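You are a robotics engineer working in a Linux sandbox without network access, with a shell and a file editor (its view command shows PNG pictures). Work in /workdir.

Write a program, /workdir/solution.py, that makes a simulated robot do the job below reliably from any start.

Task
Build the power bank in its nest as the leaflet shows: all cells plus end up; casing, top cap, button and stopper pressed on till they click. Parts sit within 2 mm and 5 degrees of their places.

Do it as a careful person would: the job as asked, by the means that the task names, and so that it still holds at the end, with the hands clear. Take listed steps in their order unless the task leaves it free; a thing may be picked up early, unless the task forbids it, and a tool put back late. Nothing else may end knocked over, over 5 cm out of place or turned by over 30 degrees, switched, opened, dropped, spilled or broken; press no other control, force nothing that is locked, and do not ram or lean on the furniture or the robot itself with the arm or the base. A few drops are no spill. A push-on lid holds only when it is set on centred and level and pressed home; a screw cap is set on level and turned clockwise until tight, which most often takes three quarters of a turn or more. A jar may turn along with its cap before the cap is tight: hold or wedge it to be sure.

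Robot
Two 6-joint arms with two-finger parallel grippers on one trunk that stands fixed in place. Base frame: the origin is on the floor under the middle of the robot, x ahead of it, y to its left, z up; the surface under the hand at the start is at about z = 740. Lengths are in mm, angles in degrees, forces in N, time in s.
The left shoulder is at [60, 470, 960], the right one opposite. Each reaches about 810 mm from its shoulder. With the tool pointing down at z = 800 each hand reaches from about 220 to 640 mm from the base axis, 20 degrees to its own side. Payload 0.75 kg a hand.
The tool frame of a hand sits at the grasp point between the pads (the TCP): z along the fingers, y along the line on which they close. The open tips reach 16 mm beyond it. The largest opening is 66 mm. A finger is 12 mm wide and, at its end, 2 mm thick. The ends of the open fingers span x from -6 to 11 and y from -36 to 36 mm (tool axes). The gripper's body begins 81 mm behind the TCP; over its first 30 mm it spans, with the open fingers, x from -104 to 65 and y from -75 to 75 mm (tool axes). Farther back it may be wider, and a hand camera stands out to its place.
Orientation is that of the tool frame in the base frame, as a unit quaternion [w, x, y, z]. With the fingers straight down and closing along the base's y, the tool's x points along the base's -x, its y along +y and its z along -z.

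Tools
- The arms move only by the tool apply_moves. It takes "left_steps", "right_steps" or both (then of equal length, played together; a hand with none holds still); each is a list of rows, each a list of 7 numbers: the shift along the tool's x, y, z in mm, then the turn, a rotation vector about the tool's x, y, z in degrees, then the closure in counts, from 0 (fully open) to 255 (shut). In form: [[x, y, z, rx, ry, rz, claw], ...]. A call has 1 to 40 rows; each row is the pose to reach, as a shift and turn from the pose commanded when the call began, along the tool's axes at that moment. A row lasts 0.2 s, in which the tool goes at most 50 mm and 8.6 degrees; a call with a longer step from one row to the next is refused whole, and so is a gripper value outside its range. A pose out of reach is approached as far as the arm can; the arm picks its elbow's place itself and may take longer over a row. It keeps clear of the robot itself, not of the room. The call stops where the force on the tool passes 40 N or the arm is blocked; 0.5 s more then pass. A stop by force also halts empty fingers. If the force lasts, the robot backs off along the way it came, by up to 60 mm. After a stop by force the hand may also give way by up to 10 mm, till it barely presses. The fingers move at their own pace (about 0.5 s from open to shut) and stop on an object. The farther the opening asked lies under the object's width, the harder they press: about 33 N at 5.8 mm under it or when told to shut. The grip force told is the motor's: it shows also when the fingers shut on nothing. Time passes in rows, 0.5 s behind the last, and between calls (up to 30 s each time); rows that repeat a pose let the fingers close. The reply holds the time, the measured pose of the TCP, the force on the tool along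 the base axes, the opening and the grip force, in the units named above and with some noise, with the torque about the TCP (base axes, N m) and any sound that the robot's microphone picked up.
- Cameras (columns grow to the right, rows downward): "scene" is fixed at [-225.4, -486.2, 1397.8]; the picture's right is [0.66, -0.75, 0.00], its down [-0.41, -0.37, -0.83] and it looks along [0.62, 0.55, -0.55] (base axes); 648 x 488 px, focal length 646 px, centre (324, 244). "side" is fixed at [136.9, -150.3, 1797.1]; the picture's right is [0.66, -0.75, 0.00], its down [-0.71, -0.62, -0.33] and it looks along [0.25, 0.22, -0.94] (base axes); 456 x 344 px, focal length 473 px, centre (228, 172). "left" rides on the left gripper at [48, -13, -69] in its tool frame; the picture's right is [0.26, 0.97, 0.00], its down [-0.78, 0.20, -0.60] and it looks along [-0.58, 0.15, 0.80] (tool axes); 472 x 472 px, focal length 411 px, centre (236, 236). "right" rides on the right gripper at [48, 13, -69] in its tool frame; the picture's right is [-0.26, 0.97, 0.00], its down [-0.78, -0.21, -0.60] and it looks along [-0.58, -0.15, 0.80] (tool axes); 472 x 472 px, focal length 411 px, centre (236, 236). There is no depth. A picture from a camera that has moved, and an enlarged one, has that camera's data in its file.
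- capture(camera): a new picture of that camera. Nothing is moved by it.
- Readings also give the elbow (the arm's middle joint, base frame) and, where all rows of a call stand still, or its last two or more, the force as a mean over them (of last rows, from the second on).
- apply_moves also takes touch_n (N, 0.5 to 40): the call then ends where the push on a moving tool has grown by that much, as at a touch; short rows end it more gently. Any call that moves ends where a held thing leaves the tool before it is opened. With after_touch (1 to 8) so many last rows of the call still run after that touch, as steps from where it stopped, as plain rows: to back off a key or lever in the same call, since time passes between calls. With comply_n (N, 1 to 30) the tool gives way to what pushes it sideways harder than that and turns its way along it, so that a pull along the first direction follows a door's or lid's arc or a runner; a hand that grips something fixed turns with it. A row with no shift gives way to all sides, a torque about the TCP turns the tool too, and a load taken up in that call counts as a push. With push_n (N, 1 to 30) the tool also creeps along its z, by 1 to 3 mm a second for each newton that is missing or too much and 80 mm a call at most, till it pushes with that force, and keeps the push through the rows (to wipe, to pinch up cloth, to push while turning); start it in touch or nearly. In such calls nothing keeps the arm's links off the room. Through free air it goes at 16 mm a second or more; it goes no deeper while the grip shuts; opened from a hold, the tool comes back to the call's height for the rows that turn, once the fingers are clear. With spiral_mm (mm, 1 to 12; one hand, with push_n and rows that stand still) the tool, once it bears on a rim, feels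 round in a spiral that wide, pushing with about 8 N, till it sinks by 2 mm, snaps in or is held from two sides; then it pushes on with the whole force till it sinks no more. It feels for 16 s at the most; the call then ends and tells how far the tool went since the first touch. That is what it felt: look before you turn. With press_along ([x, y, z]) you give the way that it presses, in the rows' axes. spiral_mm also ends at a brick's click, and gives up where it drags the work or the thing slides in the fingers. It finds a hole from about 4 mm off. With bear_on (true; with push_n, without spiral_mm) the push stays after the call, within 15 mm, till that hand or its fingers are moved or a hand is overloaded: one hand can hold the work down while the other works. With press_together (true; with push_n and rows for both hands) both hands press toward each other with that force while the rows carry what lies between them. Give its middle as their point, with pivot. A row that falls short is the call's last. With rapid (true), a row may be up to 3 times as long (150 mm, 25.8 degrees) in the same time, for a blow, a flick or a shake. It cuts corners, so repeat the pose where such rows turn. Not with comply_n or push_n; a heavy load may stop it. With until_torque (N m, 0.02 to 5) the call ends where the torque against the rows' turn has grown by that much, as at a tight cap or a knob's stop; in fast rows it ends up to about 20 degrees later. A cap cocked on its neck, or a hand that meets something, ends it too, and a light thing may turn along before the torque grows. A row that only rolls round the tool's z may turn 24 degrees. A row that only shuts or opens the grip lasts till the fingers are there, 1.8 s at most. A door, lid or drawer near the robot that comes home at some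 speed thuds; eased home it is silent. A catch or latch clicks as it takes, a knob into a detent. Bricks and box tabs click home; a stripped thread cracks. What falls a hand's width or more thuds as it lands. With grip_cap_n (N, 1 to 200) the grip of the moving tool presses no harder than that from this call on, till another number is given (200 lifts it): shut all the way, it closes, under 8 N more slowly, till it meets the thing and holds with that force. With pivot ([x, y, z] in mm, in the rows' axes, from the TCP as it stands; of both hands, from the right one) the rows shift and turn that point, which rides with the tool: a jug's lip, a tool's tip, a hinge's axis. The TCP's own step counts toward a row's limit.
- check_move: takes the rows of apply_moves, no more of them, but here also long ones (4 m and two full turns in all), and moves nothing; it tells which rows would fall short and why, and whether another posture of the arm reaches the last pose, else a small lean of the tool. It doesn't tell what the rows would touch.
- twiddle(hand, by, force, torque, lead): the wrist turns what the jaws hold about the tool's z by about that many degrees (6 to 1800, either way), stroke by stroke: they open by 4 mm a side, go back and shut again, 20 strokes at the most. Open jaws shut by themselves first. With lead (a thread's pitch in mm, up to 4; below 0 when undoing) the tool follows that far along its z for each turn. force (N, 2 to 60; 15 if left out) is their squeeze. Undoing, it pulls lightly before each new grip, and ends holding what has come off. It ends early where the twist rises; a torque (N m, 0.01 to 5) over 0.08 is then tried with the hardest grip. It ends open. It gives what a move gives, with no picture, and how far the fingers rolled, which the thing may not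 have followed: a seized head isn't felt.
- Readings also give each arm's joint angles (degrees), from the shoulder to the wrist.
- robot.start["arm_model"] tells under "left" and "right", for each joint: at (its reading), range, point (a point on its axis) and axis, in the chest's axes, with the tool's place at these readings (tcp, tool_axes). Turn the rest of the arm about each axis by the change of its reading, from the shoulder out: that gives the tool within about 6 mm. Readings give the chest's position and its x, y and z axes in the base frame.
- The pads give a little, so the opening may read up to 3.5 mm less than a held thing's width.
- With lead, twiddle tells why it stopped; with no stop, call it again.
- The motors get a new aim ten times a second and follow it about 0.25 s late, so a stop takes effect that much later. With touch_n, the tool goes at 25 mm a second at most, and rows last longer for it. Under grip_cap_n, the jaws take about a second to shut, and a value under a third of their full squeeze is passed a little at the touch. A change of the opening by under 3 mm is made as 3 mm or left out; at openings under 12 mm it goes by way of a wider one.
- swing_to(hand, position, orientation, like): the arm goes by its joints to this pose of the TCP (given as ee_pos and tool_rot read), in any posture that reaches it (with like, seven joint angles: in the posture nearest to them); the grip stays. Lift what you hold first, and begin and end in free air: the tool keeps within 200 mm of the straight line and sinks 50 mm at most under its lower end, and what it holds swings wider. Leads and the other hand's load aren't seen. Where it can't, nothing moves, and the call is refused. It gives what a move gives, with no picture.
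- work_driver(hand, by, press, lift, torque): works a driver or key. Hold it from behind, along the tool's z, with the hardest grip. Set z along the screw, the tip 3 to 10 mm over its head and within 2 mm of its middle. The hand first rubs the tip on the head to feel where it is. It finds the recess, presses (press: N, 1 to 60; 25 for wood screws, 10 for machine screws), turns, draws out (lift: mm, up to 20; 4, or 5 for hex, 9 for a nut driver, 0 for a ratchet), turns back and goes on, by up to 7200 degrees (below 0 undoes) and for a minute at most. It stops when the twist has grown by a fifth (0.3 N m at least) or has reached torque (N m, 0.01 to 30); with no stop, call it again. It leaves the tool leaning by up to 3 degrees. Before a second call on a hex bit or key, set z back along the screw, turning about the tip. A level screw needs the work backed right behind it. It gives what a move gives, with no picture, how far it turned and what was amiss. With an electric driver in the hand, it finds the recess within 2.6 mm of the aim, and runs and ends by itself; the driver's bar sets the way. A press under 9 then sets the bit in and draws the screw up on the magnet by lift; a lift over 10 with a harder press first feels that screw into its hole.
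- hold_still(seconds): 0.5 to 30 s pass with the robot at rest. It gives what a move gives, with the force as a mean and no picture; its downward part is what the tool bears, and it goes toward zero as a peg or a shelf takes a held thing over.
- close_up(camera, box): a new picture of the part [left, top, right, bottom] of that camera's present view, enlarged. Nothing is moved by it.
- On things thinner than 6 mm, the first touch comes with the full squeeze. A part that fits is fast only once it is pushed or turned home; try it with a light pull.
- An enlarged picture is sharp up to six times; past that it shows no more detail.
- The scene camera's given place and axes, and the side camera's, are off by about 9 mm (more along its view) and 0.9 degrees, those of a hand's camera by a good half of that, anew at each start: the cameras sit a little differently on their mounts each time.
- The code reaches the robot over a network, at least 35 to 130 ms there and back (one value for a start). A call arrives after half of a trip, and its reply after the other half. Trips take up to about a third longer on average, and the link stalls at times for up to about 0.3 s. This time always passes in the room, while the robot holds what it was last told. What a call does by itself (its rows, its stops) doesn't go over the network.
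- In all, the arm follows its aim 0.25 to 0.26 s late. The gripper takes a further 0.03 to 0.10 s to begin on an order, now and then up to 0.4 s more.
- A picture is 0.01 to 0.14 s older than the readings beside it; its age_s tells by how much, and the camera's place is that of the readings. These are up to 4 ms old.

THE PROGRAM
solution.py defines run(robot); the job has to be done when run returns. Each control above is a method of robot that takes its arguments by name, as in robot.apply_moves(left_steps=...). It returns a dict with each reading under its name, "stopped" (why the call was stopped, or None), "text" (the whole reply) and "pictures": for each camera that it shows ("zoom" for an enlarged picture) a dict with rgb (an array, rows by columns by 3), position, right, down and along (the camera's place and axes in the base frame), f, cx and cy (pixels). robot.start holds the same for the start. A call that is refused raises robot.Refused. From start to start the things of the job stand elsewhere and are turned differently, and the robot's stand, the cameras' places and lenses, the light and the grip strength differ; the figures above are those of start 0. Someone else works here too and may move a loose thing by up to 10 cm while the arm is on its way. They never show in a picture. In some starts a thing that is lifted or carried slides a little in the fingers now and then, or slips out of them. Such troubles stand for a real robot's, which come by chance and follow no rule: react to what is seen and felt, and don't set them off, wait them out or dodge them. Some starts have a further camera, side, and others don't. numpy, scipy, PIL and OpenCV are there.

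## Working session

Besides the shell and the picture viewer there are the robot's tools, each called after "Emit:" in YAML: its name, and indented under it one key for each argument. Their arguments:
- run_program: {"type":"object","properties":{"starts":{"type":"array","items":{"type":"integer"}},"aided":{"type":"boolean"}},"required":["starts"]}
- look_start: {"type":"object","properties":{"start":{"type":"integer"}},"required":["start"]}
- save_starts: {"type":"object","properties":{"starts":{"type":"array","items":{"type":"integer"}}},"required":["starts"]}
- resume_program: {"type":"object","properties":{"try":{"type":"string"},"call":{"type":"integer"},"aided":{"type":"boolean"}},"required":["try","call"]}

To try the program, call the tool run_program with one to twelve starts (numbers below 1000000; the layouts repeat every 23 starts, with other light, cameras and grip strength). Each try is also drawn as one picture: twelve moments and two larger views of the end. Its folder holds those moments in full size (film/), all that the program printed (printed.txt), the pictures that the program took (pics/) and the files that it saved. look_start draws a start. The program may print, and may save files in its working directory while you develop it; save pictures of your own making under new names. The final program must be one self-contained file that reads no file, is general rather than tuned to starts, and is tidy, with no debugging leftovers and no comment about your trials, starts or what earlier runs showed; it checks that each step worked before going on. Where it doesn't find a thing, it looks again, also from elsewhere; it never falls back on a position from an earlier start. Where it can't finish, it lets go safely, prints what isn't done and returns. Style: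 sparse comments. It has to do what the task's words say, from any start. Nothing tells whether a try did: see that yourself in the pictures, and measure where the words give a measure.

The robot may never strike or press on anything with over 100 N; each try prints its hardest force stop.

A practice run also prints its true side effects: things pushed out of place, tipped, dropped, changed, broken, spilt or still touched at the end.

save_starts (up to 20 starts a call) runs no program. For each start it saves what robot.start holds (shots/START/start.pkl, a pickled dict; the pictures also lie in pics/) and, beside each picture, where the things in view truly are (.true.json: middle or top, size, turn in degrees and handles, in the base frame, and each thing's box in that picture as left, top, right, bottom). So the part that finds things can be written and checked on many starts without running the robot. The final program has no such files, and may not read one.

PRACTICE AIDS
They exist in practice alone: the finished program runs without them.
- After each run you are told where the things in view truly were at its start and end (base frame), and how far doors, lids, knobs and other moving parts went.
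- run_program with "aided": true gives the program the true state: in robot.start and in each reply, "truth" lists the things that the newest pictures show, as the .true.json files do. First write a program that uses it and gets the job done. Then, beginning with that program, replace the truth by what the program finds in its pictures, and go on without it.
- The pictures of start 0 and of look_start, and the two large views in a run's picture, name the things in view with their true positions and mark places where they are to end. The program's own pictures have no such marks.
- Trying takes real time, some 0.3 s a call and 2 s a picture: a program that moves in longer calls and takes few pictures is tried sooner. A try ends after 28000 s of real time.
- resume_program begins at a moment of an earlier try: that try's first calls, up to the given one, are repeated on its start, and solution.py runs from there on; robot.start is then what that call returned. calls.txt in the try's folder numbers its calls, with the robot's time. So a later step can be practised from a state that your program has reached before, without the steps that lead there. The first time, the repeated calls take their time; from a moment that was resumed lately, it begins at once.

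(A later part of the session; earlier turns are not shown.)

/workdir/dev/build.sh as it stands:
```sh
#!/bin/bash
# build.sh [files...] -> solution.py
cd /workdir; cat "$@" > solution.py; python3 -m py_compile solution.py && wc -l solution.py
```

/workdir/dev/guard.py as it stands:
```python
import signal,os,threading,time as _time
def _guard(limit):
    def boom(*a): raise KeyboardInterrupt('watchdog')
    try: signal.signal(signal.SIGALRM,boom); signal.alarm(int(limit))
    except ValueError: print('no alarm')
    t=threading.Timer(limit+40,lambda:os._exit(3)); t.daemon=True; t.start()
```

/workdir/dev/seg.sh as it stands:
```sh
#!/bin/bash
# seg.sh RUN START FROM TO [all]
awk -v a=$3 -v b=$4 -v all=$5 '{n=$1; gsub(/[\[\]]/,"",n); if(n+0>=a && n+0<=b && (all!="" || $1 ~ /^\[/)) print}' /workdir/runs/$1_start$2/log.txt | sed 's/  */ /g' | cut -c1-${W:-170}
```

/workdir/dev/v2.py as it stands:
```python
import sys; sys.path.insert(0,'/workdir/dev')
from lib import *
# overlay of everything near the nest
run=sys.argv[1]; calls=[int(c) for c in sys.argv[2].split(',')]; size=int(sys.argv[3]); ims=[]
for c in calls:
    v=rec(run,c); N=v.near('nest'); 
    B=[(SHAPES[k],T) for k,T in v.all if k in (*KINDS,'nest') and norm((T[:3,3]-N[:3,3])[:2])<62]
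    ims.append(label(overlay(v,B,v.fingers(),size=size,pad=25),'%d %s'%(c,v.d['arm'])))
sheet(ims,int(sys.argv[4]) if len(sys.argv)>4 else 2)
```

```bash
cd /workdir; dev/seg.sh 034 32 492 553 | head -50; dev/seg.sh 034 32 533 551 all | grep -v '^\[' | head -24
```

```text
[492] stack 2 s0.46 n286 guide [ 0.3 0.3 -0. ] [-0.1 0.1 -0.3] r [-0.1 -0.1 -1. -0. 0.1 0. ] l [-0.6 0.2 -0. -0. -0. -0.2]
[492] SEEN board z [0.5 0.6 0.1 0.1] xy [[0.4, -0.6], [0.3, -0.0]] TRUE [490, -26, 829] yaw -90 tilt 0
[492] BUILT board 11 sim 696 real 978 cpu 63 mem 261
[492] PICK casing left cost 17.7 ASIDE [348. 81. 754.] at [-54.5 7. 2.6] z [0. 0.82 0.57] 15.1 15.1
[496] locate casing s0.51 n278 moved [ 0.6 0.2 0.2 0.1 0.6 -0.4] [579.5 6.4 754.3] yaw -97.9 tilt 90.2 TRUE [580, 12, 754] yaw -97 tilt 90
[502] GRIPPED 1.2 32.8 want 1.1
[504] locate casing s0.22 n62 moved [ 0.7 -0.6 2.8 0.5 2. 0.4] [547.8 0.6 863.3] yaw -127.2 tilt 90.2 TRUE [553, 5, 862] yaw -125 tilt 89
[504] PUT casing
[506] locate casing s0.48 n65 moved [ 0.2 1. -2.1 -0.8 -0.8 -0.5] [346.8 42.1 775.9] yaw 179.4 tilt 89.3 TRUE [348, 42, 775] yaw -180 tilt 90
[511] PICK casing right cost 7.6 ASIDE [348. 40. 740.] at [-54.5 -7. 77. ] z [ 0. -0.64 -0.77] 15.1 15.1
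[515] locate casing s0.54 n320 moved [ 0.9 -7.7 -0.8 -9.1 0.4 2. ] [351.1 30.3 759.9] yaw 1.9 tilt 80.9 TRUE [351, 33, 761] yaw -178 tilt 80
[515] PICK casing right cost 6.7 ASIDE [348. 40. 740.] at [54.5 7. 77. ] z [ 0. 0.64 -0.77] 15.1 15.1
[518] locate casing s0.51 n315 moved [ 1.2 -1.2 1.7 -0. -1. -0.4] [351.9 29.1 761.7] yaw -178.5 tilt 80.8 TRUE [351, 33, 761] yaw -178 tilt 80
[523] GRIPPED 0.6 32.9 want 1.1
[525] locate casing s0.43 n81 moved [-0.2 -0.2 0.2 0.3 -0. 0. ] [350.6 27.4 785.1] yaw -178.7 tilt 81.4 TRUE [351, 32, 785] yaw -178 tilt 81
[525] PUT casing
[527] locate casing s0.37 n71 moved [ 0.6 -0.8 -0.5 -1. -1.5 0.8] [345.7 39.1 804.5] yaw -89.1 tilt 1.8 TRUE [347, 42, 805] yaw -89 tilt 1
[532] PICK casing right cost 2.7 last at [ 0. 0. 65.7] z [-0.34 0. -0.94] 42.4 42.4
[535] locate casing s0.61 n438 moved [-1.1 -0.8 -0.2 -0.2 1.1 -0.3] [347.5 41.1 780.8] yaw -90.3 tilt 1.1 TRUE [349, 45, 781] yaw -90 tilt 0
[541] GRIPPED 28.2 32.3 want 28.4
[543] locate casing s0.58 n347 moved [ 1.6 1. 1. 0.6 -1.3 -1. ] [347.9 40.8 806.5] yaw -90.7 tilt 1.1 TRUE [348, 45, 806] yaw -90 tilt 1
[546] locate casing s0.47 n342 moved [-0.1 0.1 0.3 -0.2 0.1 0.2] [508.4 -36. 897.3] yaw -90.2 tilt 0.5 TRUE [510, -32, 896] yaw -90 tilt 0
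[546] stack 1 s0.15 n126 guide [-0.1 1.6 -0. ] [-0. 0.3 -0. ] r [ 0.3 -1.5 -0. -0. -0.1 -0.1]
[546] LOOK casing h [101.9 102.1 102.8 103. ] off [[6.3, 6.1], [18.8, 19.6]]
[551] locate casing s0.38 n514 moved [-1.8 -0.9 -0.7 -0.5 1.3 -0.1] [490. -30.8 878.2] yaw -90.9 tilt 1.6 TRUE [492, -25, 878] yaw -90 tilt 1
[551] stack 2 s0.02 n228 guide [-0.2 1.5 -0. ] [ 0. 0.3 -0.2] r [ 0.8 -1.1 -0.3 0.1 -0.4 -0.3] l [-0.1 0.7 -0. -0. 0.2 0.1]
[551] TROUBLE Lost('the orange holder is not in its place') in ['run', 'put_in', 'approach', 'look']
[553] locate casing s0.40 n343 moved [ 2.1 0.7 0.6 0.3 -1.4 0. ] [492. -29.8 903.2] yaw -90.8 tilt 0.8 TRUE [493, -26, 902] yaw -91 tilt 1
[553] PUT casing
 533 t779 r n23 [381.8, 35.5, 877.8] F [1.3, 0.7, 2.9] w 66.0 0.1 
 534 t779 r n0 [381.9, 35.1, 877.6] F [-2.3, -2.6, -0.8] w 66.0 0.1 
 536 t781 r n5 [350.8, 27.9, 849.0] F [0.1, 0.2, 1.6] w 66.0 0.1 
 538 t782 r n1 [350.3, 28.2, 850.0] F [-1.8, -4.8, -1.2] w 42.9 0.0 
 539 t784 r n5 [352.0, 35.3, 828.2] F [-3.6, -6.2, 1.7] w 42.9 0.0 
 540 t785 r n1 [351.5, 34.8, 826.4] F [4.9, 5.0, -0.8] w 42.9 0.0 
 541 t786 r n1 [351.2, 34.8, 826.3] F [-0.2, 0.0, -0.5] w 28.2 32.3 {'grip_cap_n': 200}
 542 t788 r n5 [350.6, 34.3, 851.4] F [-0.2, 0.0, -4.6] w 28.2 32.8 
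 544 t791 r n12 [511.1, -42.9, 942.0] F [-9.3, -6.9, -1.9] w 28.2 32.7 
 545 t792 r n0 [511.4, -43.0, 943.5] F [-7.0, -3.9, -3.8] w 28.2 32.6 
 547 t793 r n3 [494.7, -35.7, 940.4] F [12.0, 9.2, 0.5] w 28.2 32.7 
 548 t795 r n4 [494.4, -36.6, 925.6] F [7.9, 6.4, 0.8] w 28.2 32.8 
 549 t799 l n18 [357.2, 14.4, 915.6] F [-1.9, 6.1, 0.1] w 65.7 0.0 
```

```bash
cd /workdir; dev/seg.sh 034 6 490 510 | head -30; dev/seg.sh 034 11 430 450 | head -30
```

```text
[491] locate casing s0.52 n481 moved [ 0.4 -2.7 -1.4 -1.4 0.2 -0.1] [701.8 318.8 779.6] yaw -165.2 tilt 1.4 TRUE [703, 319, 781] yaw 15 tilt 0
[500] GRIPPED 28.2 32.9 want 28.4
[502] locate casing s0.52 n339 moved [-0.2 1.7 -0.1 1.2 -0.3 -0.6] [701.2 322.4 802.7] yaw -164.6 tilt 1.2 TRUE [702, 321, 804] yaw 15 tilt 1
[506] locate casing s0.54 n337 moved [-0.1 0.2 0. 0.4 0.1 -0. ] [562.4 31.6 895.5] yaw 90.1 tilt 0.5 TRUE [564, 31, 897] yaw -90 tilt 0
[506] stack 1 s0.10 n117 guide [ 0.3 -0.1 -0. ] [ 0. 0. -0.3] l [ 0.3 -0.2 0.2 -0.1 -0. -0. ]
[506] TROUBLE Lost('the orange holder is not in its place') in ['run', 'put_in', 'approach', 'look']
[507] locate casing s0.57 n337 moved [-0.1 0. -0. 0.1 0. -0. ] [562.7 31.7 895.2] yaw 89.8 tilt 0.7 TRUE [564, 31, 902] yaw -90 tilt 0
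[507] PUT casing
[510] locate casing s0.48 n339 moved [-0.1 -0.1 -0.1 0.2 -0.3 0.2] [395. 94.9 805.2] yaw -134.8 tilt 0.1 TRUE [396, 94, 806] yaw 45 tilt 0
[433] GRIPPED 17.0 31.9 want 18
[435] locate cell s0.63 n343 moved [-0. -0.9 -1. -0.6 0.1 -0. ] [ 622.7 -173.4 798.4] yaw -133.7 tilt 0.6 TRUE [622, -166, 798] yaw 15 tilt 1
[438] locate cell s0.62 n342 moved [-0.3 -0.3 -0.1 -0.3 0.2 0. ] [525. 22.7 818.2] yaw -105.3 tilt 0.8 TRUE [523, 30, 819] yaw 44 tilt 1
[438] stack 1 s0.60 n85 guide [-0.1 1.6 0. ] [-0. -0.3 0.1] r [ 0.5 -0.6 -0.5 0.1 0.1 0.2]
[438] LOOK cell h [29.8] off [[5.3, 5.3], [31.2, 31.2]]
[443] locate cell s0.57 n482 moved [-1.5 1.3 -0. 1.1 1.4 0. ] [494.4 27.3 806.6] yaw -105.5 tilt 1.3 TRUE [493, 33, 807] yaw 43 tilt 1
[443] stack 2 s0.31 n235 guide [-0.1 0.9 -0.2] [-0.1 -0.2 -0.1] r [ 0.4 -0.3 -0.4 0.2 -0.3 0.1] l [ 0.2 0.5 -0.3 0. -0.2 -0.1]
[443] LOOK cell h [18.2] off [[0.4, 0.4], [1.0, 1.0]]
[443] poles False 3.2
[445] DIP
[448] locate cell s0.58 n519 moved [-0. -0.1 -0.4 -0.2 -0. -0.1] [493.3 29.4 798.7] yaw -105.8 tilt 0.5 TRUE [492, 35, 799] yaw 43 tilt 1
[448] stack 2 s0.08 n227 guide [-0.1 0.7 -0.2] [-0.1 -0. 0. ] r [ 0.4 -0.3 -0.4 0.1 -0.3 0.1] l [ 0.2 0.6 -0.2 0. -0.2 -0.1]
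[448] TROUBLE Lost('the black holder is not in its place') in ['put_in', 'enter', 'try_gate', 'look']
[450] locate cell s0.61 n342 moved [ 1.6 -0.9 -0. -0.8 -1.5 0. ] [495.5 29. 873.8] yaw -106.3 tilt 2.0 TRUE [493, 35, 874] yaw 43 tilt 1
[450] PUT cell
```

```bash
cd /workdir; python3 dev/v2.py 034_start32 492,546,550,551 520 2 && cp tmp/m1.png tmp/a.png; python3 dev/v2.py 034_start6 506 520 2 && cp tmp/m1.png tmp/b.png;  python3 dev/v2.py 034_start11 442,443,447,448 520 2 && cp tmp/m1.png tmp/c.png; ls runs/034_start32/film | head -20
```

```text
00_0s.png
01_46s.png
02_106s.png
03_181s.png
04_265s.png
05_372s.png
06_514s.png
07_710s.png
08_929s.png
09_1144s.png
10_1339s.png
11_1531s.png
```

View /workdir/tmp/a.png

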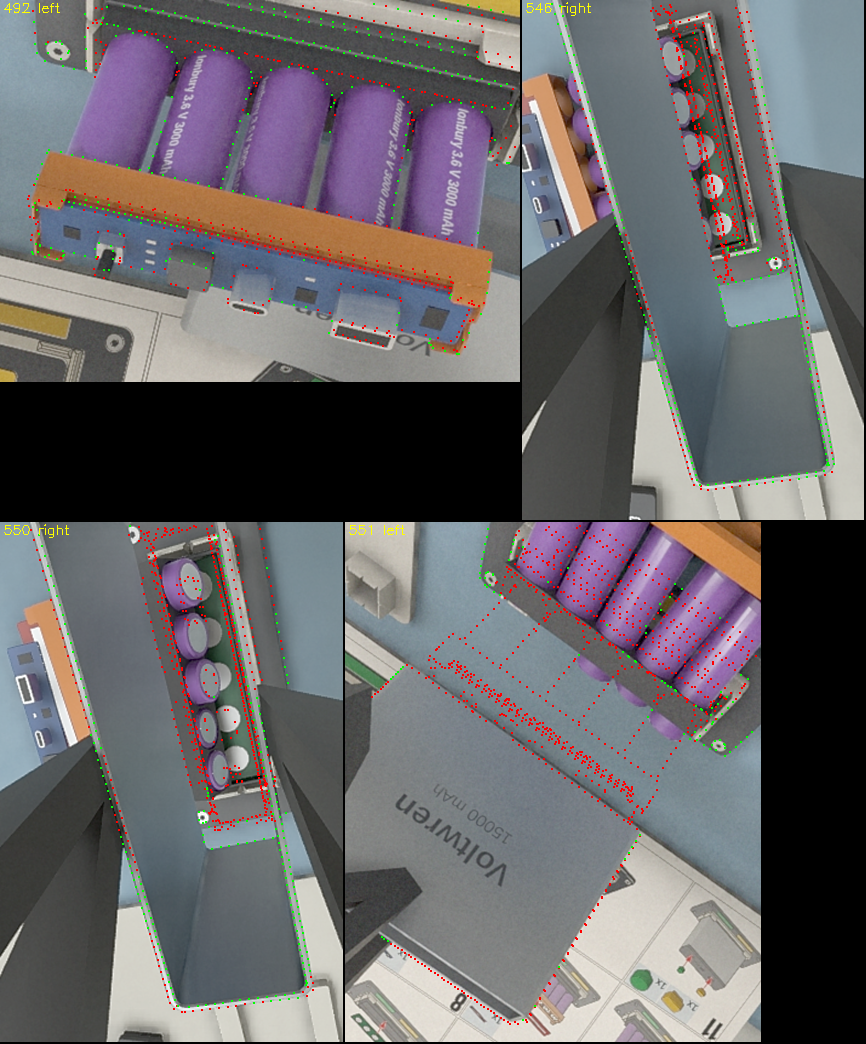

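View /workdir/tmp/b.png

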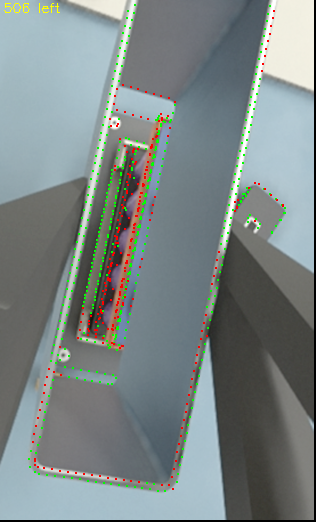

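View /workdir/tmp/c.png

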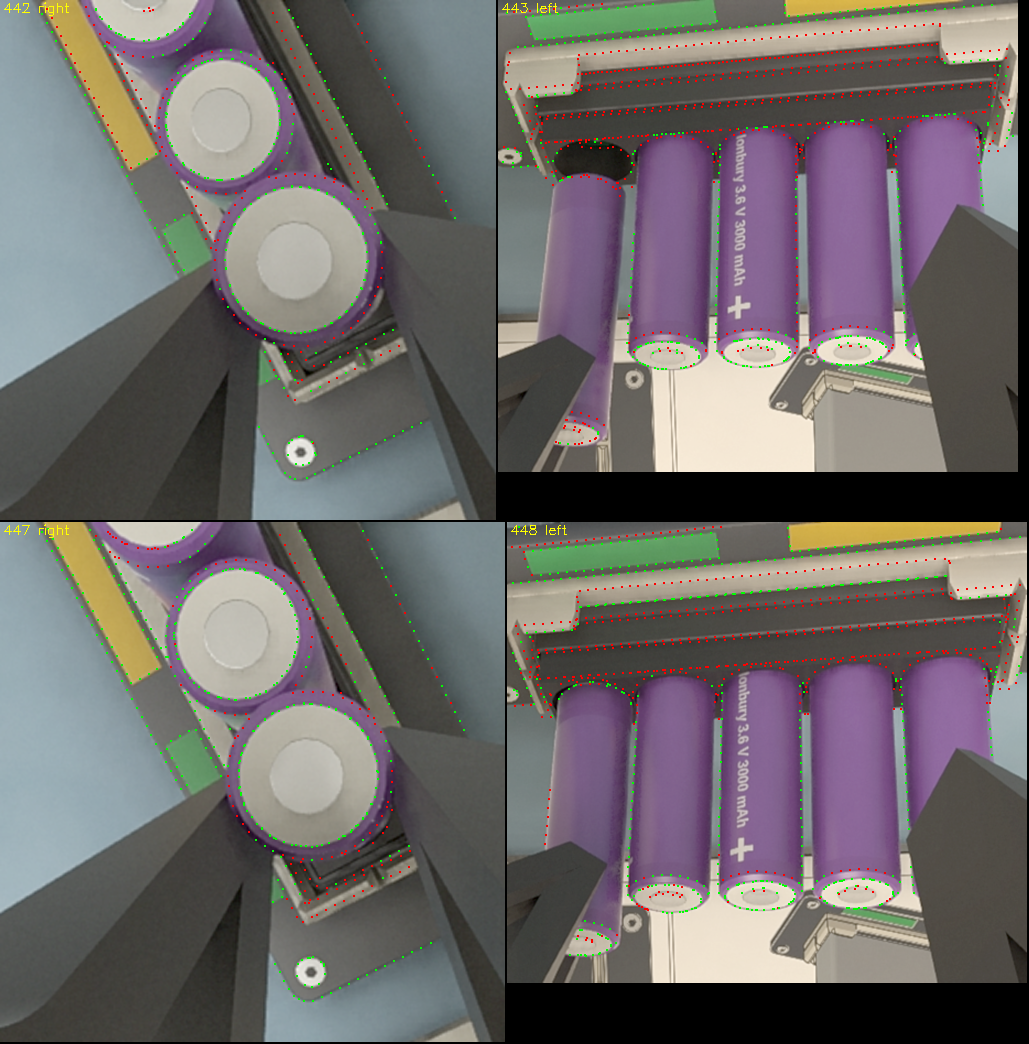

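```bash
cd /workdir; ls; wc -l src/*.py; cat dev/b.sh; cat dev/sum.sh
```

```text
__pycache__
dev
pics
runs
shots
solution.py
src
src_v1
src_v2
src_v3
src_v4
start0
tmp
   106 src/a_head.py
    89 src/b_mesh.py
   144 src/c_parts.py
   223 src/d_vision.py
    38 src/e_kin.py
   119 src/f_arm.py
    80 src/g_calib.py
   336 src/h_find.py
   259 src/i_plan.py
   188 src/j_rig.py
   306 src/k_job.py
   791 src/l_work.py
  2679 total
#!/bin/bash
cd /workdir; rm -f STOP; dev/build.sh src/*.py dev/guard.py dev/hooks.py "$@"
#!/bin/bash
for d in /workdir/runs/$1_start${2:-*}; do [ -d $d ] && echo "== $(basename $d)" && grep -E "BUILT|TROUBLE|ABANDON|END|NOWATCH|SETTLE|BUG" $d/log.txt | sed "s/in \[.*, '\([a-z_]*\)', '\([a-z_]*\)'\]/\1.\2/; s/the arm was stopped: stopped in/STOP/" | cut -c1-${W:-130} | awk '{ if ($2=="BUILT") printf "%s%s ", $1,substr($3,1,3); else if ($2=="SETTLE"||$2=="NOWATCH"||$2=="ABANDON") printf "%s%s ", $1,$2; else printf "\n   %s\n", $0 }' | grep -v '^$' | head -${N:-20}; done
```

```bash
cd /workdir; cat src/l_work.py
```

```text
# ---------------------------------------------------------------- the steps of the leaflet

# A rim that a part meets at some height over its seat: the play there along and across the nest,
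# how hard the part may be rubbed about on it, and whose rim it is.
Gate = collections.namedtuple('Gate', 'height play rub guide', defaults=(0, None))


class Step:
    """A part, what it goes on, its seat there, the gates on the way and how far off its seat it can sit.

    The fingertips can land at the height rim over the seat; the part may then still be spare too high.
    A part that cannot be held nearly all the way in goes in at a slope, one end first.
    """

    def __init__(self, kind, base, seat, gates, loose=(0.35, 0.35), rim=-99, spare=0, slope=0, clicks=False):
        self.kind, self.base, self.seat, self.gates, self.loose = kind, base, pose(seat), gates, loose
        self.rim, self.spare, self.slope, self.clicks = rim, spare, slope, clicks


STEPS = [
    Step('bottom cap', 'nest', (0, 0, 0), [Gate(8.7, (0.6, 1.0), 4.5)], (0.5, 1.2)),
    Step('green plate', 'bottom cap', (0, 0, 4), [Gate(7, (1.0, 0.3))], rim=7, spare=2, slope=9),
    Step('black holder', 'bottom cap', (0, 0, 5.6), [Gate(5.4, (0.45, 0.45), 4.5)], rim=5.4, spare=1.5),
    *[Step('cell', 'black holder', (k * PITCH, 0, 0.8), [Gate(11.2, (0.6, 0.6))], (0.65, 0.65)) for k in range(-2, 3)],
    Step('orange holder', 'black holder', (0, 0, 56.1), [Gate(9.1, (0.7, 0.7), 2.2, 'cell')], (0.65, 0.65)),
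    Step('red plate', 'orange holder', (0, 0, 10.25), [Gate(4.75, (0.6, 0.5))], rim=0, spare=3),
    Step('board', 'orange holder', (0, 0, 11.85), [Gate(3.15, (0.6, 0.5))]),
    Step('casing', 'bottom cap', (0, 0, 4), [Gate(73, (0.8, 0.8), 0, 'orange holder'), Gate(13.6, (0.9, 0.9), 7.5, 'black holder'),
                                             Gate(7, (0.7, 0.7), 7.5)], (0.2, 0.2), clicks=True),
    Step('top cap', 'casing', (0, 0, 76.8), [Gate(5.2, (0.55, 0.55), 4.5)], (0.2, 0.2), rim=5.2, spare=2.2, clicks=True),
    Step('button', 'top cap', (32, 0, 5.15), [Gate(4.9, (0.6, 0.6), 3)], rim=4.85, spare=2.2, clicks=True),
    Step('stopper', 'top cap', (-28, 0, 4.8), [Gate(5.2, (0.6, 0.6), 3)], rim=5.2, spare=2.2, clicks=True),
]
PUSHES, RUBS = (8, 15, 22, 28, 33), (1.5, 2.2, 3, 4.5, 6, 7.5)
DITHER = 0.9 * np.array([(0, 0), (0, 0), (0, -1), (0, 1), (1, 0), (-1, 0), (0, -2), (0, 2)])


def sloped(kind, T, slope):
    """The pose T with one end raised, the other still on its level."""
    return T @ pose(abs(np.sin(np.radians(slope))) * SHAPES[kind].hi[0] * EZ, about(1, slope))


def backed(T, distance):
    return T @ pose((0, 0, -distance))


def feet_of(mesh):
    """The corners of a long part's underside, or the middle of a short one's."""
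    return np.array([(x * mesh.hi[0], y * mesh.hi[1], 0) for x, y in CORNERS]) if mesh.hi[0] > 45 else np.zeros((1, 3))


class Stack:
    """How the parts built in, the arms and the load stand to the nest, from all pictures of one step.

    Each has a nudge about a common origin; a part's nudge also moves what it carries, an arm's is its trim.
    """

    LOAD = -3

    def __init__(self, job, origin):
        self.job, self.origin, self.things, self.seen_from = job, pose(origin), [job.nest, *job.built], {}
        self.home, count = [thing.T for thing in self.things], len(self.things) + 3
        self.links, self.mean, self.cov = np.eye(count), np.zeros((count, 6)), np.eye(6 * count).reshape(count, 6, count, 6) * 1e-4
        for k, thing in enumerate(job.built, 1):
            self.links[k] += self.links[self.things.index(job.part(thing.step.base))]
            along, across = thing.step.loose
            self.cov[k, :, k] = self.here(thing.T, (along, across, 0.15), (0.3, 0.15, 0.8 * across))
        self.free = self.cov.copy()

    def here(self, T, shift, turn):
        """The covariance about the origin for a doubt along and about the axes of T."""
        A = np.c_[np.eye(6, 3), twists(T[:3, 3], np.eye(3), self.origin[:3, 3])]
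        return A @ spread(shift, turn, T[:3, :3]) @ A.T

    def number(self, arm):
        return self.job.arms.index(arm) - 2

    def motion(self, nudge):
        return nudged(self.origin, nudge) @ inv(self.origin)

    def motion_of(self, things):
        return self.motion(np.mean([self.links[self.things.index(thing)] @ self.mean for thing in things], 0))

    def place(self, nudges, shots=()):
        for thing, home, nudge in zip(self.things, self.home, self.links @ nudges):
            thing.T = self.motion(nudge) @ home
        for arm in self.job.arms:
            arm.trim = self.motion(nudges[self.number(arm)])
        for shot in shots:
            shot.place()

    def jog(self, arm):
        """A touch may have shifted the parts within their play, and bent the arm."""
        self.cov += 0.4 * self.free
        self.cov[self.number(arm), :, self.number(arm)] += spread(0.45, 0.1)

    def search(self, shots, guides):
        """A first guess of the nudges that are still in much doubt, one after the other."""
        nudges = self.mean.copy()
        tasks = [(self.number(shot.arm), things, [shot], share)
                 for shot in shots for things, share in ((self.things, 1), (self.things[:1], 0.3))]
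        for k in sorted({*range(1, len(self.things))[:1], *map(self.things.index, guides)} - {0}):
            tasks.append((k, list(itertools.compress(self.things, self.links[:, k])), shots, 1))
        self.place(nudges, shots)
        for k, things, some, share in tasks:
            cov = self.cov[k, :, k] * share
            if cov[0, 0] + cov[1, 1] > 0.3:
                group = [(thing.mesh, inv(self.origin) @ thing.T) for thing in things]
                fit = Fit(some, group, self.origin, cov, self.job.hiding(things, some), count=400, rounds=3)
                nudges[k] += np.sign(k) * gap(fit.T, self.origin)
                self.place(nudges, shots)
        return nudges

    def look(self, shots, guides):
        """Takes in new shots; tells for each edge point of the guides how well it was found."""
        for shot in shots:
            doubt = min(0.05 + 0.08 * np.abs(shot.q - self.seen_from.get(shot.arm, np.inf)).max(), 1.5)
            self.cov[self.number(shot.arm), :, self.number(shot.arm)] += spread((doubt, doubt, doubt / 2), doubt / 5)
            self.seen_from[shot.arm] = shot.q
        nudges, things, links = self.search(shots, guides), list(self.things), self.links.copy()
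        holder = next((arm for arm in self.job.arms if arm.load), None)
        if holder:
            self.job.sight_load(holder, shots)
            things.append(holder.load)
            links[self.LOAD, self.number(holder)] = 1
            self.cov[self.LOAD] = self.cov[:, :, self.LOAD] = 0
            self.cov[self.LOAD, :, self.LOAD] = self.here(holder.tool(), (0.6, 0.4, 0.6), (1, 0.7, 0.5))
        prior = np.linalg.inv(self.cov.reshape(nudges.size, -1))
        for _ in range(2):
            rows = []
            for shot in shots:
                others = [*self.job.hiding(things, [shot]), *shot.fingers()]
                X, u, n, steps, body = visible_edges(shot, [thing.body() for thing in things], others, 1600)
                if len(X):
                    moves = links[body] - self.links[self.number(shot.arm)]
                    J = moves[:, :, None] * edge_jacobian(shot, X, n, self.origin[:3, 3])[:, None]
                    rows.append((J.reshape(len(X), -1), *edge_candidates(shot, u, n, steps, 4), body))
            if not rows:
                raise Trouble('the nest is out of sight')
            J, offset, score, body = (np.concatenate(x) for x in zip(*rows))
            step, found, H = match_edges(J, offset, score, np.zeros(nudges.size), prior, (nudges - self.mean).ravel(),
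                                         (1.6, 1.2, 0.9, 0.7, 0.6), 0.12)
            nudges += step.reshape(-1, 6)
            self.place(nudges, shots)
            if holder:
                holder.load.T = self.motion(step.reshape(-1, 6)[self.LOAD]) @ holder.tool() @ holder.grasp
                holder.grasp = inv(holder.tool()) @ holder.load.T
        nudges[self.LOAD] = 0
        self.mean, self.cov = nudges, np.linalg.inv(prior + H).reshape(self.cov.shape)
        return found[np.isin(body, [things.index(guide) for guide in guides])]


class Fitting:
    """Puts the part that an arm holds into its seat, while the other arm watches."""

    def __init__(self, job, step, leg):
        self.job, self.rig, self.step, self.leg, self.arm, self.thing = job, job.rig, step, leg, leg.arm, leg.arm.load
        self.place, self.axes, self.gate, self.clicks = job.seat(step), job.nest.T[:3, :3], step.gates[0], job.rig.clicks
        self.stack, self.watcher = Stack(job, self.place[:3, 3] + self.gate.height * EZ), None
        self.corners = feet_of(self.thing.mesh)
        level = apply(leg.end, self.corners)[:, 2]
        self.leading = level < level.min() + 2
        middle = apply(leg.end, self.corners[self.leading]).mean(0)
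        self.uphill = self.axes.T @ unit((leg.end[:3, 3] - middle) * (1, 1, 0)) * (step.slope > 0)

    def guides(self):
        """The things that make up the present gate."""
        return [thing for thing in self.stack.things if thing.kind == (self.gate.guide or self.step.base)]

    def guided(self, T):
        """A planned pose, moved as the guides have turned out to lie."""
        return self.stack.motion_of(self.guides()) @ T

    def tool_at(self, height, aside=(0, 0, 0)):
        """The tool pose that has the part so high over its place."""
        return self.guided(shifted(self.leg.end, height * EZ + self.axes @ aside)) @ inv(self.arm.grasp)

    def points(self):
        """The part's leading corners in the tool frame."""
        return apply(self.arm.grasp, self.corners[self.leading])

    def height(self):
        """How high the leading corners are over their places."""
        return (apply(self.arm.tool(), self.points()) - apply(self.tool_at(0), self.points()))[:, 2]

    def lowest(self):
        """The height at which the fingertips land."""
        tips = apply(self.leg.end @ inv(self.arm.grasp), opened(FINGER_ENDS, self.leg.grasp.width))[:, 2].min()
        return max(self.place[2, 3] + self.step.rim - tips, 0)

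    def scene(self):
        T = self.arm.tool() @ self.arm.grasp if self.arm.load else self.thing.T
        return np.r_[box_of(*self.job.part(self.step.base).body()), box_of(self.thing.mesh, T)]

    def look(self, arm=None):
        """Looks with the working hand and the watching hand, or with one hand alone."""
        shots = [self.rig.shot(arm or self.arm)]
        if self.watcher and not arm:
            shots.append(self.rig.shot(self.watcher, self.scene()))
        found = self.stack.look(shots, self.guides())
        if len(found) > 100 and found.mean() < 0.1:
            raise Lost('the %s is not in its place' % self.guides()[0].kind)
        return shots

    def approach(self):
        job, arm, rig = self.job, self.arm, self.rig
        others = [thing for thing in job.built if thing.kind == self.thing.kind]
        away = -4 * sum(np.sign(x) for thing in others if abs(x := (inv(self.place) @ thing.T)[0, 3]) < 1.5 * PITCH)
        tops = [box_of(*thing.body())[:, 2].max() - self.place[2, 3] for thing in self.stack.things if thing not in others]
        entry = max(self.gate.height, *tops)
        job.travel(arm, arm.joints(reachable(arm, self.tool_at(entry + 21, (away, 34, 0)))))
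        rig.anchor(arm)
        self.look()
        rig.line(arm, self.tool_at(entry + 17, (away, 0, 0)), 12)
        rig.line(arm, self.tool_at(entry + 7, (away / 4, 0, 0)), 5)
        self.watcher = job.watch(arm, self.scene())
        if job.check_poles(self.thing, self.look()):
            arm.grasp = inv(arm.tool()) @ self.thing.T
            raise Trouble('the cell is upside down')

    def descend(self, height):
        """Goes down in short stretches that keep the part on its line."""
        start = self.height().mean()
        for level in np.linspace(start, height, int(abs(start - height) / 14) + 2)[1:]:
            self.rig.line(self.arm, self.tool_at(level, 2 * self.uphill), 5, free=False)
            if level > height:
                box = apply(self.arm.grasp, box_of(self.thing.mesh, ALONE))
                self.rig.steer(self.arm, self.tool_at(level), box, (1.2, 1.2, 3), 3, self.axes)
        if start - height > 20:
            self.look()

    def try_gate(self, aside):
        """Aims the part at the gate and dips it; where it lands on the rim, feels round. Tells whether it is through."""
        arm, rig, gate = self.arm, self.rig, self.gate
        depth = max(gate.height - 3.5, self.lowest() - 0.5)
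        inside = max(gate.height - 1.9, 0.65 * gate.height + 0.35 * self.lowest())
        q = arm.joints(self.tool_at(gate.height, aside + 2 * self.uphill))
        arc = arm.motion(q, self.points()).mean(0)[:, 1]
        axes = self.axes - np.outer(EZ, arc @ self.axes / arc[2]) * (1, 1, 0)
        if rig.steer(arm, arm.tool(q + SHOULDER * 2.5 / arc[2]), self.points(), (*gate.play, 1.1), 10, axes) > 3:
            return False
        rig.dip(arm, self.points().mean(0), self.height().mean() - depth)
        if self.height().max() > inside and gate.rub:
            middle = self.tool_at(self.height().mean(), aside)
            rig.bear(arm, middle, self.points().mean(0), 5)
            for sideways in RUBS:
                if sideways <= gate.rub and self.height().mean() > inside:
                    rig.rub(arm, middle, self.points().mean(0), 5, sideways)
        self.stack.jog(arm)
        if self.thing.kind != 'cell' or self.height().max() > inside:
            self.look()
        return self.height().max() < inside

    def enter(self):
        """Gets the part through the present gate, and past the last one as far down as it goes in the hand."""
        arm, rig, gate = self.arm, self.rig, self.gate
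        for aside in DITHER:
            if self.try_gate(np.r_[aside, 0]) and (gate is not self.step.gates[-1] or self.lower()):
                return
            rig.line(arm, shifted(arm.tool(), (gate.height + 4.5 - self.height().min()) * EZ), 4, free=False)
            if gate is self.step.gates[0]:
                rig.anchor(arm)
            self.look()
            rig.line(arm, self.tool_at(gate.height + 3, 2 * self.uphill), 4)
        raise Trouble('the %s does not go in' % self.thing.kind)

    def lower(self):
        """Takes the part down in stretches, while it follows; tells whether it came far enough."""
        arm, rig, low = self.arm, self.rig, self.lowest()
        if self.step.slope:
            return self.line_up(max(low + 1, 2.8))
        while (height := self.height().mean()) > low + 0.6:
            if height > low + 3.5:
                rig.line(arm, self.tool_at(max(height - 5.5, low)), 3, free=False)
            else:
                rig.dip(arm, self.points().mean(0), height - low + 0.5)
            if self.height().mean() > height - 1:
< truncated lines 280-492 >
...v(held.arm.grasp)
            grasps.append(Grasp(apply(T, TIP), T[:3, :3], 0, held.grasp.width, 0, held.grasp.last))
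        goal = Station([sloped(thing.kind, T, slope) for T in twins_of(thing.kind, seat) for slope in {step.slope, -step.slope}])
        floor = np.maximum(stack if thing.kind == 'cell' else seat[2, 3] + step.rim - step.spare, rest).astype(np.float32)
        rate_stations(self.arms, grasps, [goal], Room(then, floor))
        goal.cost[~np.tile([grasp.last for grasp in grasps], 2)] = np.inf
        stops = None
        for skews in (SQUARE,) if held else (SQUARE, ASKEW):
            start = Station(twins_of(thing.kind, thing.T), skews=skews)
            rate_stations(self.arms, grasps, [start], Room(now))
            if held:
                start.cost[:] = np.inf
                start.cost[(self.arms.index(held.arm) + 1) * len(grasps) - 1] = 0
            cost, legs = cheapest_route(start, [], goal, not aside)
            if cost > 6.5 and np.isfinite(start.cost).any():
                stops = self.stops(thing.kind, grasps, np.maximum(now, then), avoid, spots) if stops is None else stops
                cost, legs = cheapest_route(start, stops, goal, not aside)
            if legs:
                return Leg(thing, self.arms, grasps, legs, cost)

    def spots(self, heights, radius, near, avoid=(), most=8):
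        """Free places on the table, away from the nest."""
        area = self.area & (norm(GRID_POINTS - self.nest.T[:2, 3]) > 70)
        for X in avoid:
            area &= norm(GRID_POINTS - X[:2]) > 50
        return free_spots(heights, area, radius + 12, near, most) or free_spots(heights, area, radius, near, most)

    def stops(self, kind, grasps, heights, avoid, most):
        radius = norm((SHAPES[kind].hi - SHAPES[kind].lo)[[0, 2]]) / 2 + 6
        stops = stations_at(kind, self.spots(heights, radius, (self.nest.T[0, 3] - 130, self.nest.T[1, 3] / 2), avoid, most))
        if stops:
            rate_stations(self.arms, grasps, stops, Room(heights))
        return stops

    def in_nest(self, thing):
        return np.all(np.abs(apply(inv(self.nest.T) @ thing.T, thing.mesh.skin)[:, :2]) < (60, 20), 1).any()

    def best_leg(self, things, aside):
        """The cheapest carry of one of the things, or else of a neighbour that is in their way."""
        for spots in (8, 24):
            legs = [leg for thing in things if (leg := self.route(thing, aside, spots=spots))]
            if legs:
                return min(legs, key=lambda leg: leg.cost)
        for thing in things:
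            spacing = {other: min(norm(other.middle() - X) for X in (thing.middle(), self.nest.T[:3, 3]))
                       for other in self.loose if other is not thing and self.cleared[other.kind] < 2 * KINDS[other.kind].count}
            near = sorted(spacing, key=spacing.get)[:6]
            for blockers in [[other] for other in near] + [near]:
                freed = self.route(thing, aside, without=blockers)
                for other in blockers if freed else ():
                    if leg := self.route(other, aside=True, avoid=[thing.middle(), other.middle(), freed.end[:3, 3]]):
                        self.cleared[other.kind] += 1
                        return leg

    def choose(self):
        """What to carry next: what lies in the nest, what the stack will put out of reach, or the part whose turn it is."""
        kind = self.steps_left()[0].kind
        due, inside = [t for t in self.loose if t.kind == kind], [t for t in self.loose if self.in_nest(t)]
        if not due:
            raise Lost('no %s is in sight' % kind)
        if inside and (leg := self.best_leg(inside, len(inside) > 1 or inside[0] not in due)):
            return leg
        for thing in self.loose:
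            if thing.kind != kind and not thing.can_wait:
                thing.can_wait, waiting = True, self.route(thing, later=True)
                if not waiting or waiting.cost > 14:
                    leg = self.route(thing, aside=True) if waiting else self.best_leg([thing], True)
                    if leg and (not waiting or leg.cost < waiting.cost):
                        thing.can_wait = False
                        return leg
        leg = self.best_leg(due, False)
        if not leg:
            self.lose(due[0])
        return leg

    def look_over(self, arm, thing, hold):
        """Takes the arm to where it sees the whole thing, near to where it will grip it."""
        room, X = self.room(), box_of(*thing.body())
        is_long = thing.mesh.hi[0] > 45
        shifts = itertools.product((45, 60, 30) if is_long else (0, 20, -15), (0, 20, -20) if is_long else (40, -40, 25, -25), (-55, -80))
        T = reachable(arm, shifted(thing.T @ hold @ pose(list(shifts)), 15 * EZ))
        for share in (0.85, 0.45):
            q = self.viewpoints(arm, T, X, room, share)
            if not len(q):
                q = self.viewpoints(arm, orbit(arm, thing.middle(), (140, 240), (0, 45)), X, room, share)
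                q = q[np.argsort(np.abs(q - arm.joints(thing.T @ hold)).max(1))]
            if len(q):
                arm.opening = 66
                return self.travel(arm, q[0], room)
        self.travel(arm, arm.joints(T[0]), room)

    def pick(self, leg):
        """Takes the thing up, unless a close look shows that the plan no longer holds."""
        arm, rig, thing = leg.arm, self.rig, leg.thing
        thing.T = leg.start
        self.look_over(arm, thing, leg.hold)
        rig.anchor(arm)
        shots = [rig.shot(arm)]
        poses = [thing.T, thing.turned(HALF_TURN)][:1 + (thing.kind in ('board', 'top cap'))]
        cov = spread((2, 2, 1.2), 3 if thing.kind in SMALL else (1, 1, 2))
        fit = max((self.locate(thing, shots, cov, T) for T in poses), key=lambda fit: fit.score)
        if fit.score < LEAST_SCORE / (1 + self.misses(thing)):
            self.lose(thing)
        change, thing.T = gap(fit.T, thing.T), fit.T
        if self.check_poles(thing, shots) or norm(change[:3]) > 5 or norm(change[3:]) > 8:
            return
        near = reachable(arm, backed(thing.T @ leg.hold, 24))
        if norm(gap(near, arm.tool())[3:]) < 10:
            rig.line(arm, near, 18, wait=1)
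        else:
            self.travel(arm, arm.joints(near), self.room([thing]))
        shots.append(rig.shot(arm))
        again = self.refit(thing, shots[1:], spread(1, 1))
        if again.points > 60 and again.score < 0.4 * fit.score:
            self.lose(thing)
        thing.T = self.refit(thing, shots, spread(1, (0.5, 0.5, 1))).T
        self.grasp(leg)

    def grasp(self, leg):
        """Closes the fingers on a thing that they stand just over; a thin plate on the bare table is scraped up."""
        arm, rig, thing = leg.arm, self.rig, leg.thing
        goal, scraped = thing.T @ leg.hold, thing.kind in THIN and apply(leg.grasp.T, FINGER_ENDS)[:, 2].min() > 0
        rig.grip(arm, leg.opening)
        rig.line(arm, backed(goal, 1), 6)
        points = opened(TIPS, leg.opening) if thing.kind in THIN else TIP[None]
        rig.steer(arm, goal, points, (1.5, 1.0, 0.6), 8, levelled(goal, 0)[:3, :3])
        if scraped:
            rig.land(arm, TIP)
        taken = inv(arm.tool()) @ thing.T
        for _ in range(5):
            rig.grip(arm, 0, scraped, grip_cap_n=GRIPS.get(thing.kind, HARD_GRIP))
            if arm.squeeze > 2.5 and arm.width < leg.grasp.width + 1.5:
                break
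        if not holds(arm, leg.grasp):
            rig.grip(arm, leg.opening)
            self.withdraw(arm)
            arm.shunned.append(goal)
            self.lose(thing)
        self.loose.remove(thing)
        arm.load, arm.grasp, self.leg = thing, squared(taken, leg.grasp), leg

    def sight_load(self, arm, shots):
        """Sees how the load sits in the fingers."""
        thing = arm.load
        thing.T = arm.tool() @ arm.grasp
        cov = spread((1, 0.6, 1), (2 if thing.kind in THIN else 0.7, 1.5, 0.8), arm.tool()[:3, :3])
        fit = self.locate(thing, shots, cov, arm.tool() @ squared(arm.grasp, self.leg.grasp))
        if fit.points > 60 and fit.score < 0.17:
            self.leg.failures += 1
            raise Trouble('the %s is not seen in the hand' % thing.kind)
        thing.T, arm.grasp = fit.T, inv(arm.tool()) @ fit.T

    def watch(self, worker, X):
        """Brings the other arm to where it sees the points X, best from the front; None if there is no such place."""
        arm, room, front = self.other(worker), self.room(), bearing(self.nest.T[:3, 1])
        low = Room(self.heights(), np.where(norm(GRID_POINTS - X.mean(0)[:2]) < 62, TABLE, self.heights()))
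        for share, leeway, slants in ((0.85, 60, (42, 64)), (0.6, 100, (25, 64)), (0.4, 180, (15, 70))):
            T = np.r_[orbit(arm, X.mean(0), (210, 320 + leeway), slants, (front - leeway, front + leeway), 12000), arm.tool()[None]]
            q = self.viewpoints(arm, T, X, low, share)
            q = q[between_arms(arm, q, worker) > 55]
            sight = X.mean(0) - (arm.tool(q) @ arm.lens())[:, :3, 3]
            cost = (norm(sight) / 150 + (np.degrees(np.arcsin(unit(sight * (1, 1, 0)) @ self.nest.T[:3, 0])) / 35) ** 2
                    + ((angle(sight, -EZ) - 54) / 14) ** 2 + np.minimum(np.abs(q - arm.q).max(1), 40) / 60 + strain(q) / 3)
            for best in q[np.argsort(cost)[:12]]:
                if np.abs(best - arm.q).max() < 0.01:
                    return arm
                try:
                    path = self.rig.course(arm, best, room)
                except Trouble:
                    continue
                if between_arms(arm, path, worker).min() > 30:
                    arm.opening = 66
                    self.rig.follow({arm: path}, wait=1)
                    return arm

    def withdraw(self, arm):
        """Backs an empty hand out the way it came."""
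        self.rig.line(arm, reachable(arm, backed(arm.tool(), 40)), 10, free=False)

    def rise(self, arm):
        """Lifts the hand and its load straight up till they are clear of everything under them."""
        room = self.room()
        need = np.clip(22 - room.over(room.tight, arm.tool(), hand_points(arm)), 0, 110)
        if need > 8:
            self.rig.line(arm, shifted(arm.tool(), max(need, 25) * EZ), 8, free=False)

    def let_go(self, arm, opening):
        """Eases off any push, opens the fingers and backs away; the load is a loose thing again."""
        thing = arm.load
        thing.T = arm.tool() @ arm.grasp
        self.rig.grip(arm, arm.opening)
        arm.load = None
        self.loose.append(thing)
        self.rig.grip(arm, opening)
        self.withdraw(arm)

    def put_down(self, leg):
        """Sets the load on the table, to be taken again later or in another way."""
        arm, rig, thing = leg.arm, self.rig, leg.thing
        self.travel(arm, arm.joints(reachable(arm, shifted(leg.end, 25 * EZ) @ inv(arm.grasp))))
        self.sight_load(arm, [rig.shot(arm)])
        rig.line(arm, shifted(leg.end, 4 * EZ) @ inv(arm.grasp), 8)
        rig.line(arm, shifted(leg.end, -1.5 * EZ) @ inv(arm.grasp), 2.5, free=False)
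        self.let_go(arm, leg.release)
        thing.T = pose((*thing.T[:2, 3], leg.end[2, 3]), leg.end[:3, :3])
        thing.examined, thing.can_wait = thing.kind not in SMALL, True

    def abandon(self, arm):
        """Opens the hand just over a free spot, whatever it may still hold."""
        heights, T = self.heights(), arm.tool()
        drop = apply(T, hand_points(arm))[:, 2].min() - T[2, 3]
        for spot in self.spots(heights, 45, (T[:2, 3] + (350, 150 * arm.side)) / 2):
            low = pose(spot + (4 - drop) * EZ, T[:3, :3])
            if np.isfinite(strain(arm.joints(low))) and Room(heights).for_hand(low, 66) > 3:
                self.travel(arm, arm.joints(reachable(arm, shifted(low, 25 * EZ))))
                self.rig.line(arm, low, 6, free=False)
                break
        arm.load, self.stale = None, True
        self.rig.grip(arm, min(arm.width + 20, 66))
        self.rise(arm)

    def deliver(self, leg):
        """Takes the load to its seat or to the table; plans anew if it has slid in the fingers or did not go in."""
        arm, thing = leg.arm, leg.thing
        self.rise(arm)
        if arm.width < 0.25:
            arm.load = None
            raise Lost('the %s has slipped out' % thing.kind)
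        if not holds(arm, leg.grasp) or leg.failures > 3:
            return self.abandon(arm)
        self.sight_load(arm, [self.rig.shot(arm)])
        slide = gap(inv(arm.grasp), leg.grasp.T)
        if leg.failures or self.stale or norm(slide[:3]) > 4 or norm(slide[3:]) > 6:
            due = thing.kind == self.steps_left()[0].kind and not any(map(self.in_nest, self.loose))
            self.leg = self.route(thing, aside=not due or self.stale or leg.failures > 1, held=leg)
            if not self.leg:
                return self.abandon(arm)
            self.leg.failures, leg = leg.failures, self.leg
        leg.failures += 1
        with shunning(arm, leg.end @ inv(arm.grasp)):
            if leg.last:
                Fitting(self, self.steps_left()[0], leg).run()
            else:
                self.put_down(leg)

    def steady(self):
        """Gets an arm that was stopped into free air, where its commanded pose can be set again."""
        for arm in self.arms:
            if not arm.aim_known:
                self.rise(arm)
                self.rig.anchor(arm)

    def advance(self):
        self.steady()
        unknown = [thing for thing in self.loose if not thing.examined]
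        if any(arm.load for arm in self.arms):
            self.deliver(self.leg)
        elif self.stale:
            if self.built:
                self.audit()
            self.survey()
            self.stale = False
        elif unknown:
            self.examine(unknown[0])
        else:
            leg = self.choose()
            with shunning(leg.arm, leg.start @ leg.hold):
                self.pick(leg)

    def build(self):
        setbacks = 0
        while self.steps_left() and self.rig.time < PATIENCE:
            try:
                self.advance()
            except Exception as trouble:
                self.stale |= type(trouble) is not Trouble
                setbacks += 1
                if setbacks > 30:
                    raise

    def finish(self):
        """Lets go of anything held and takes both hands clear."""
        self.steady()
        for arm in self.arms:
            if arm.load:
                self.rise(arm)
                self.abandon(arm)
        for arm in sorted(self.arms, key=lambda arm: -arm.tool()[2, 3]):
            self.park(arm, self.room())


def run(robot):
    job = Builder(robot)
    for stage in (job.build, job.finish):
        try:
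            stage()
        except Exception as trouble:
            print('Gave up:', trouble)
    for note in job.doubts + ['the %s is not built in' % step.kind for step in job.steps_left()]:
        print('Not done:', note)
```

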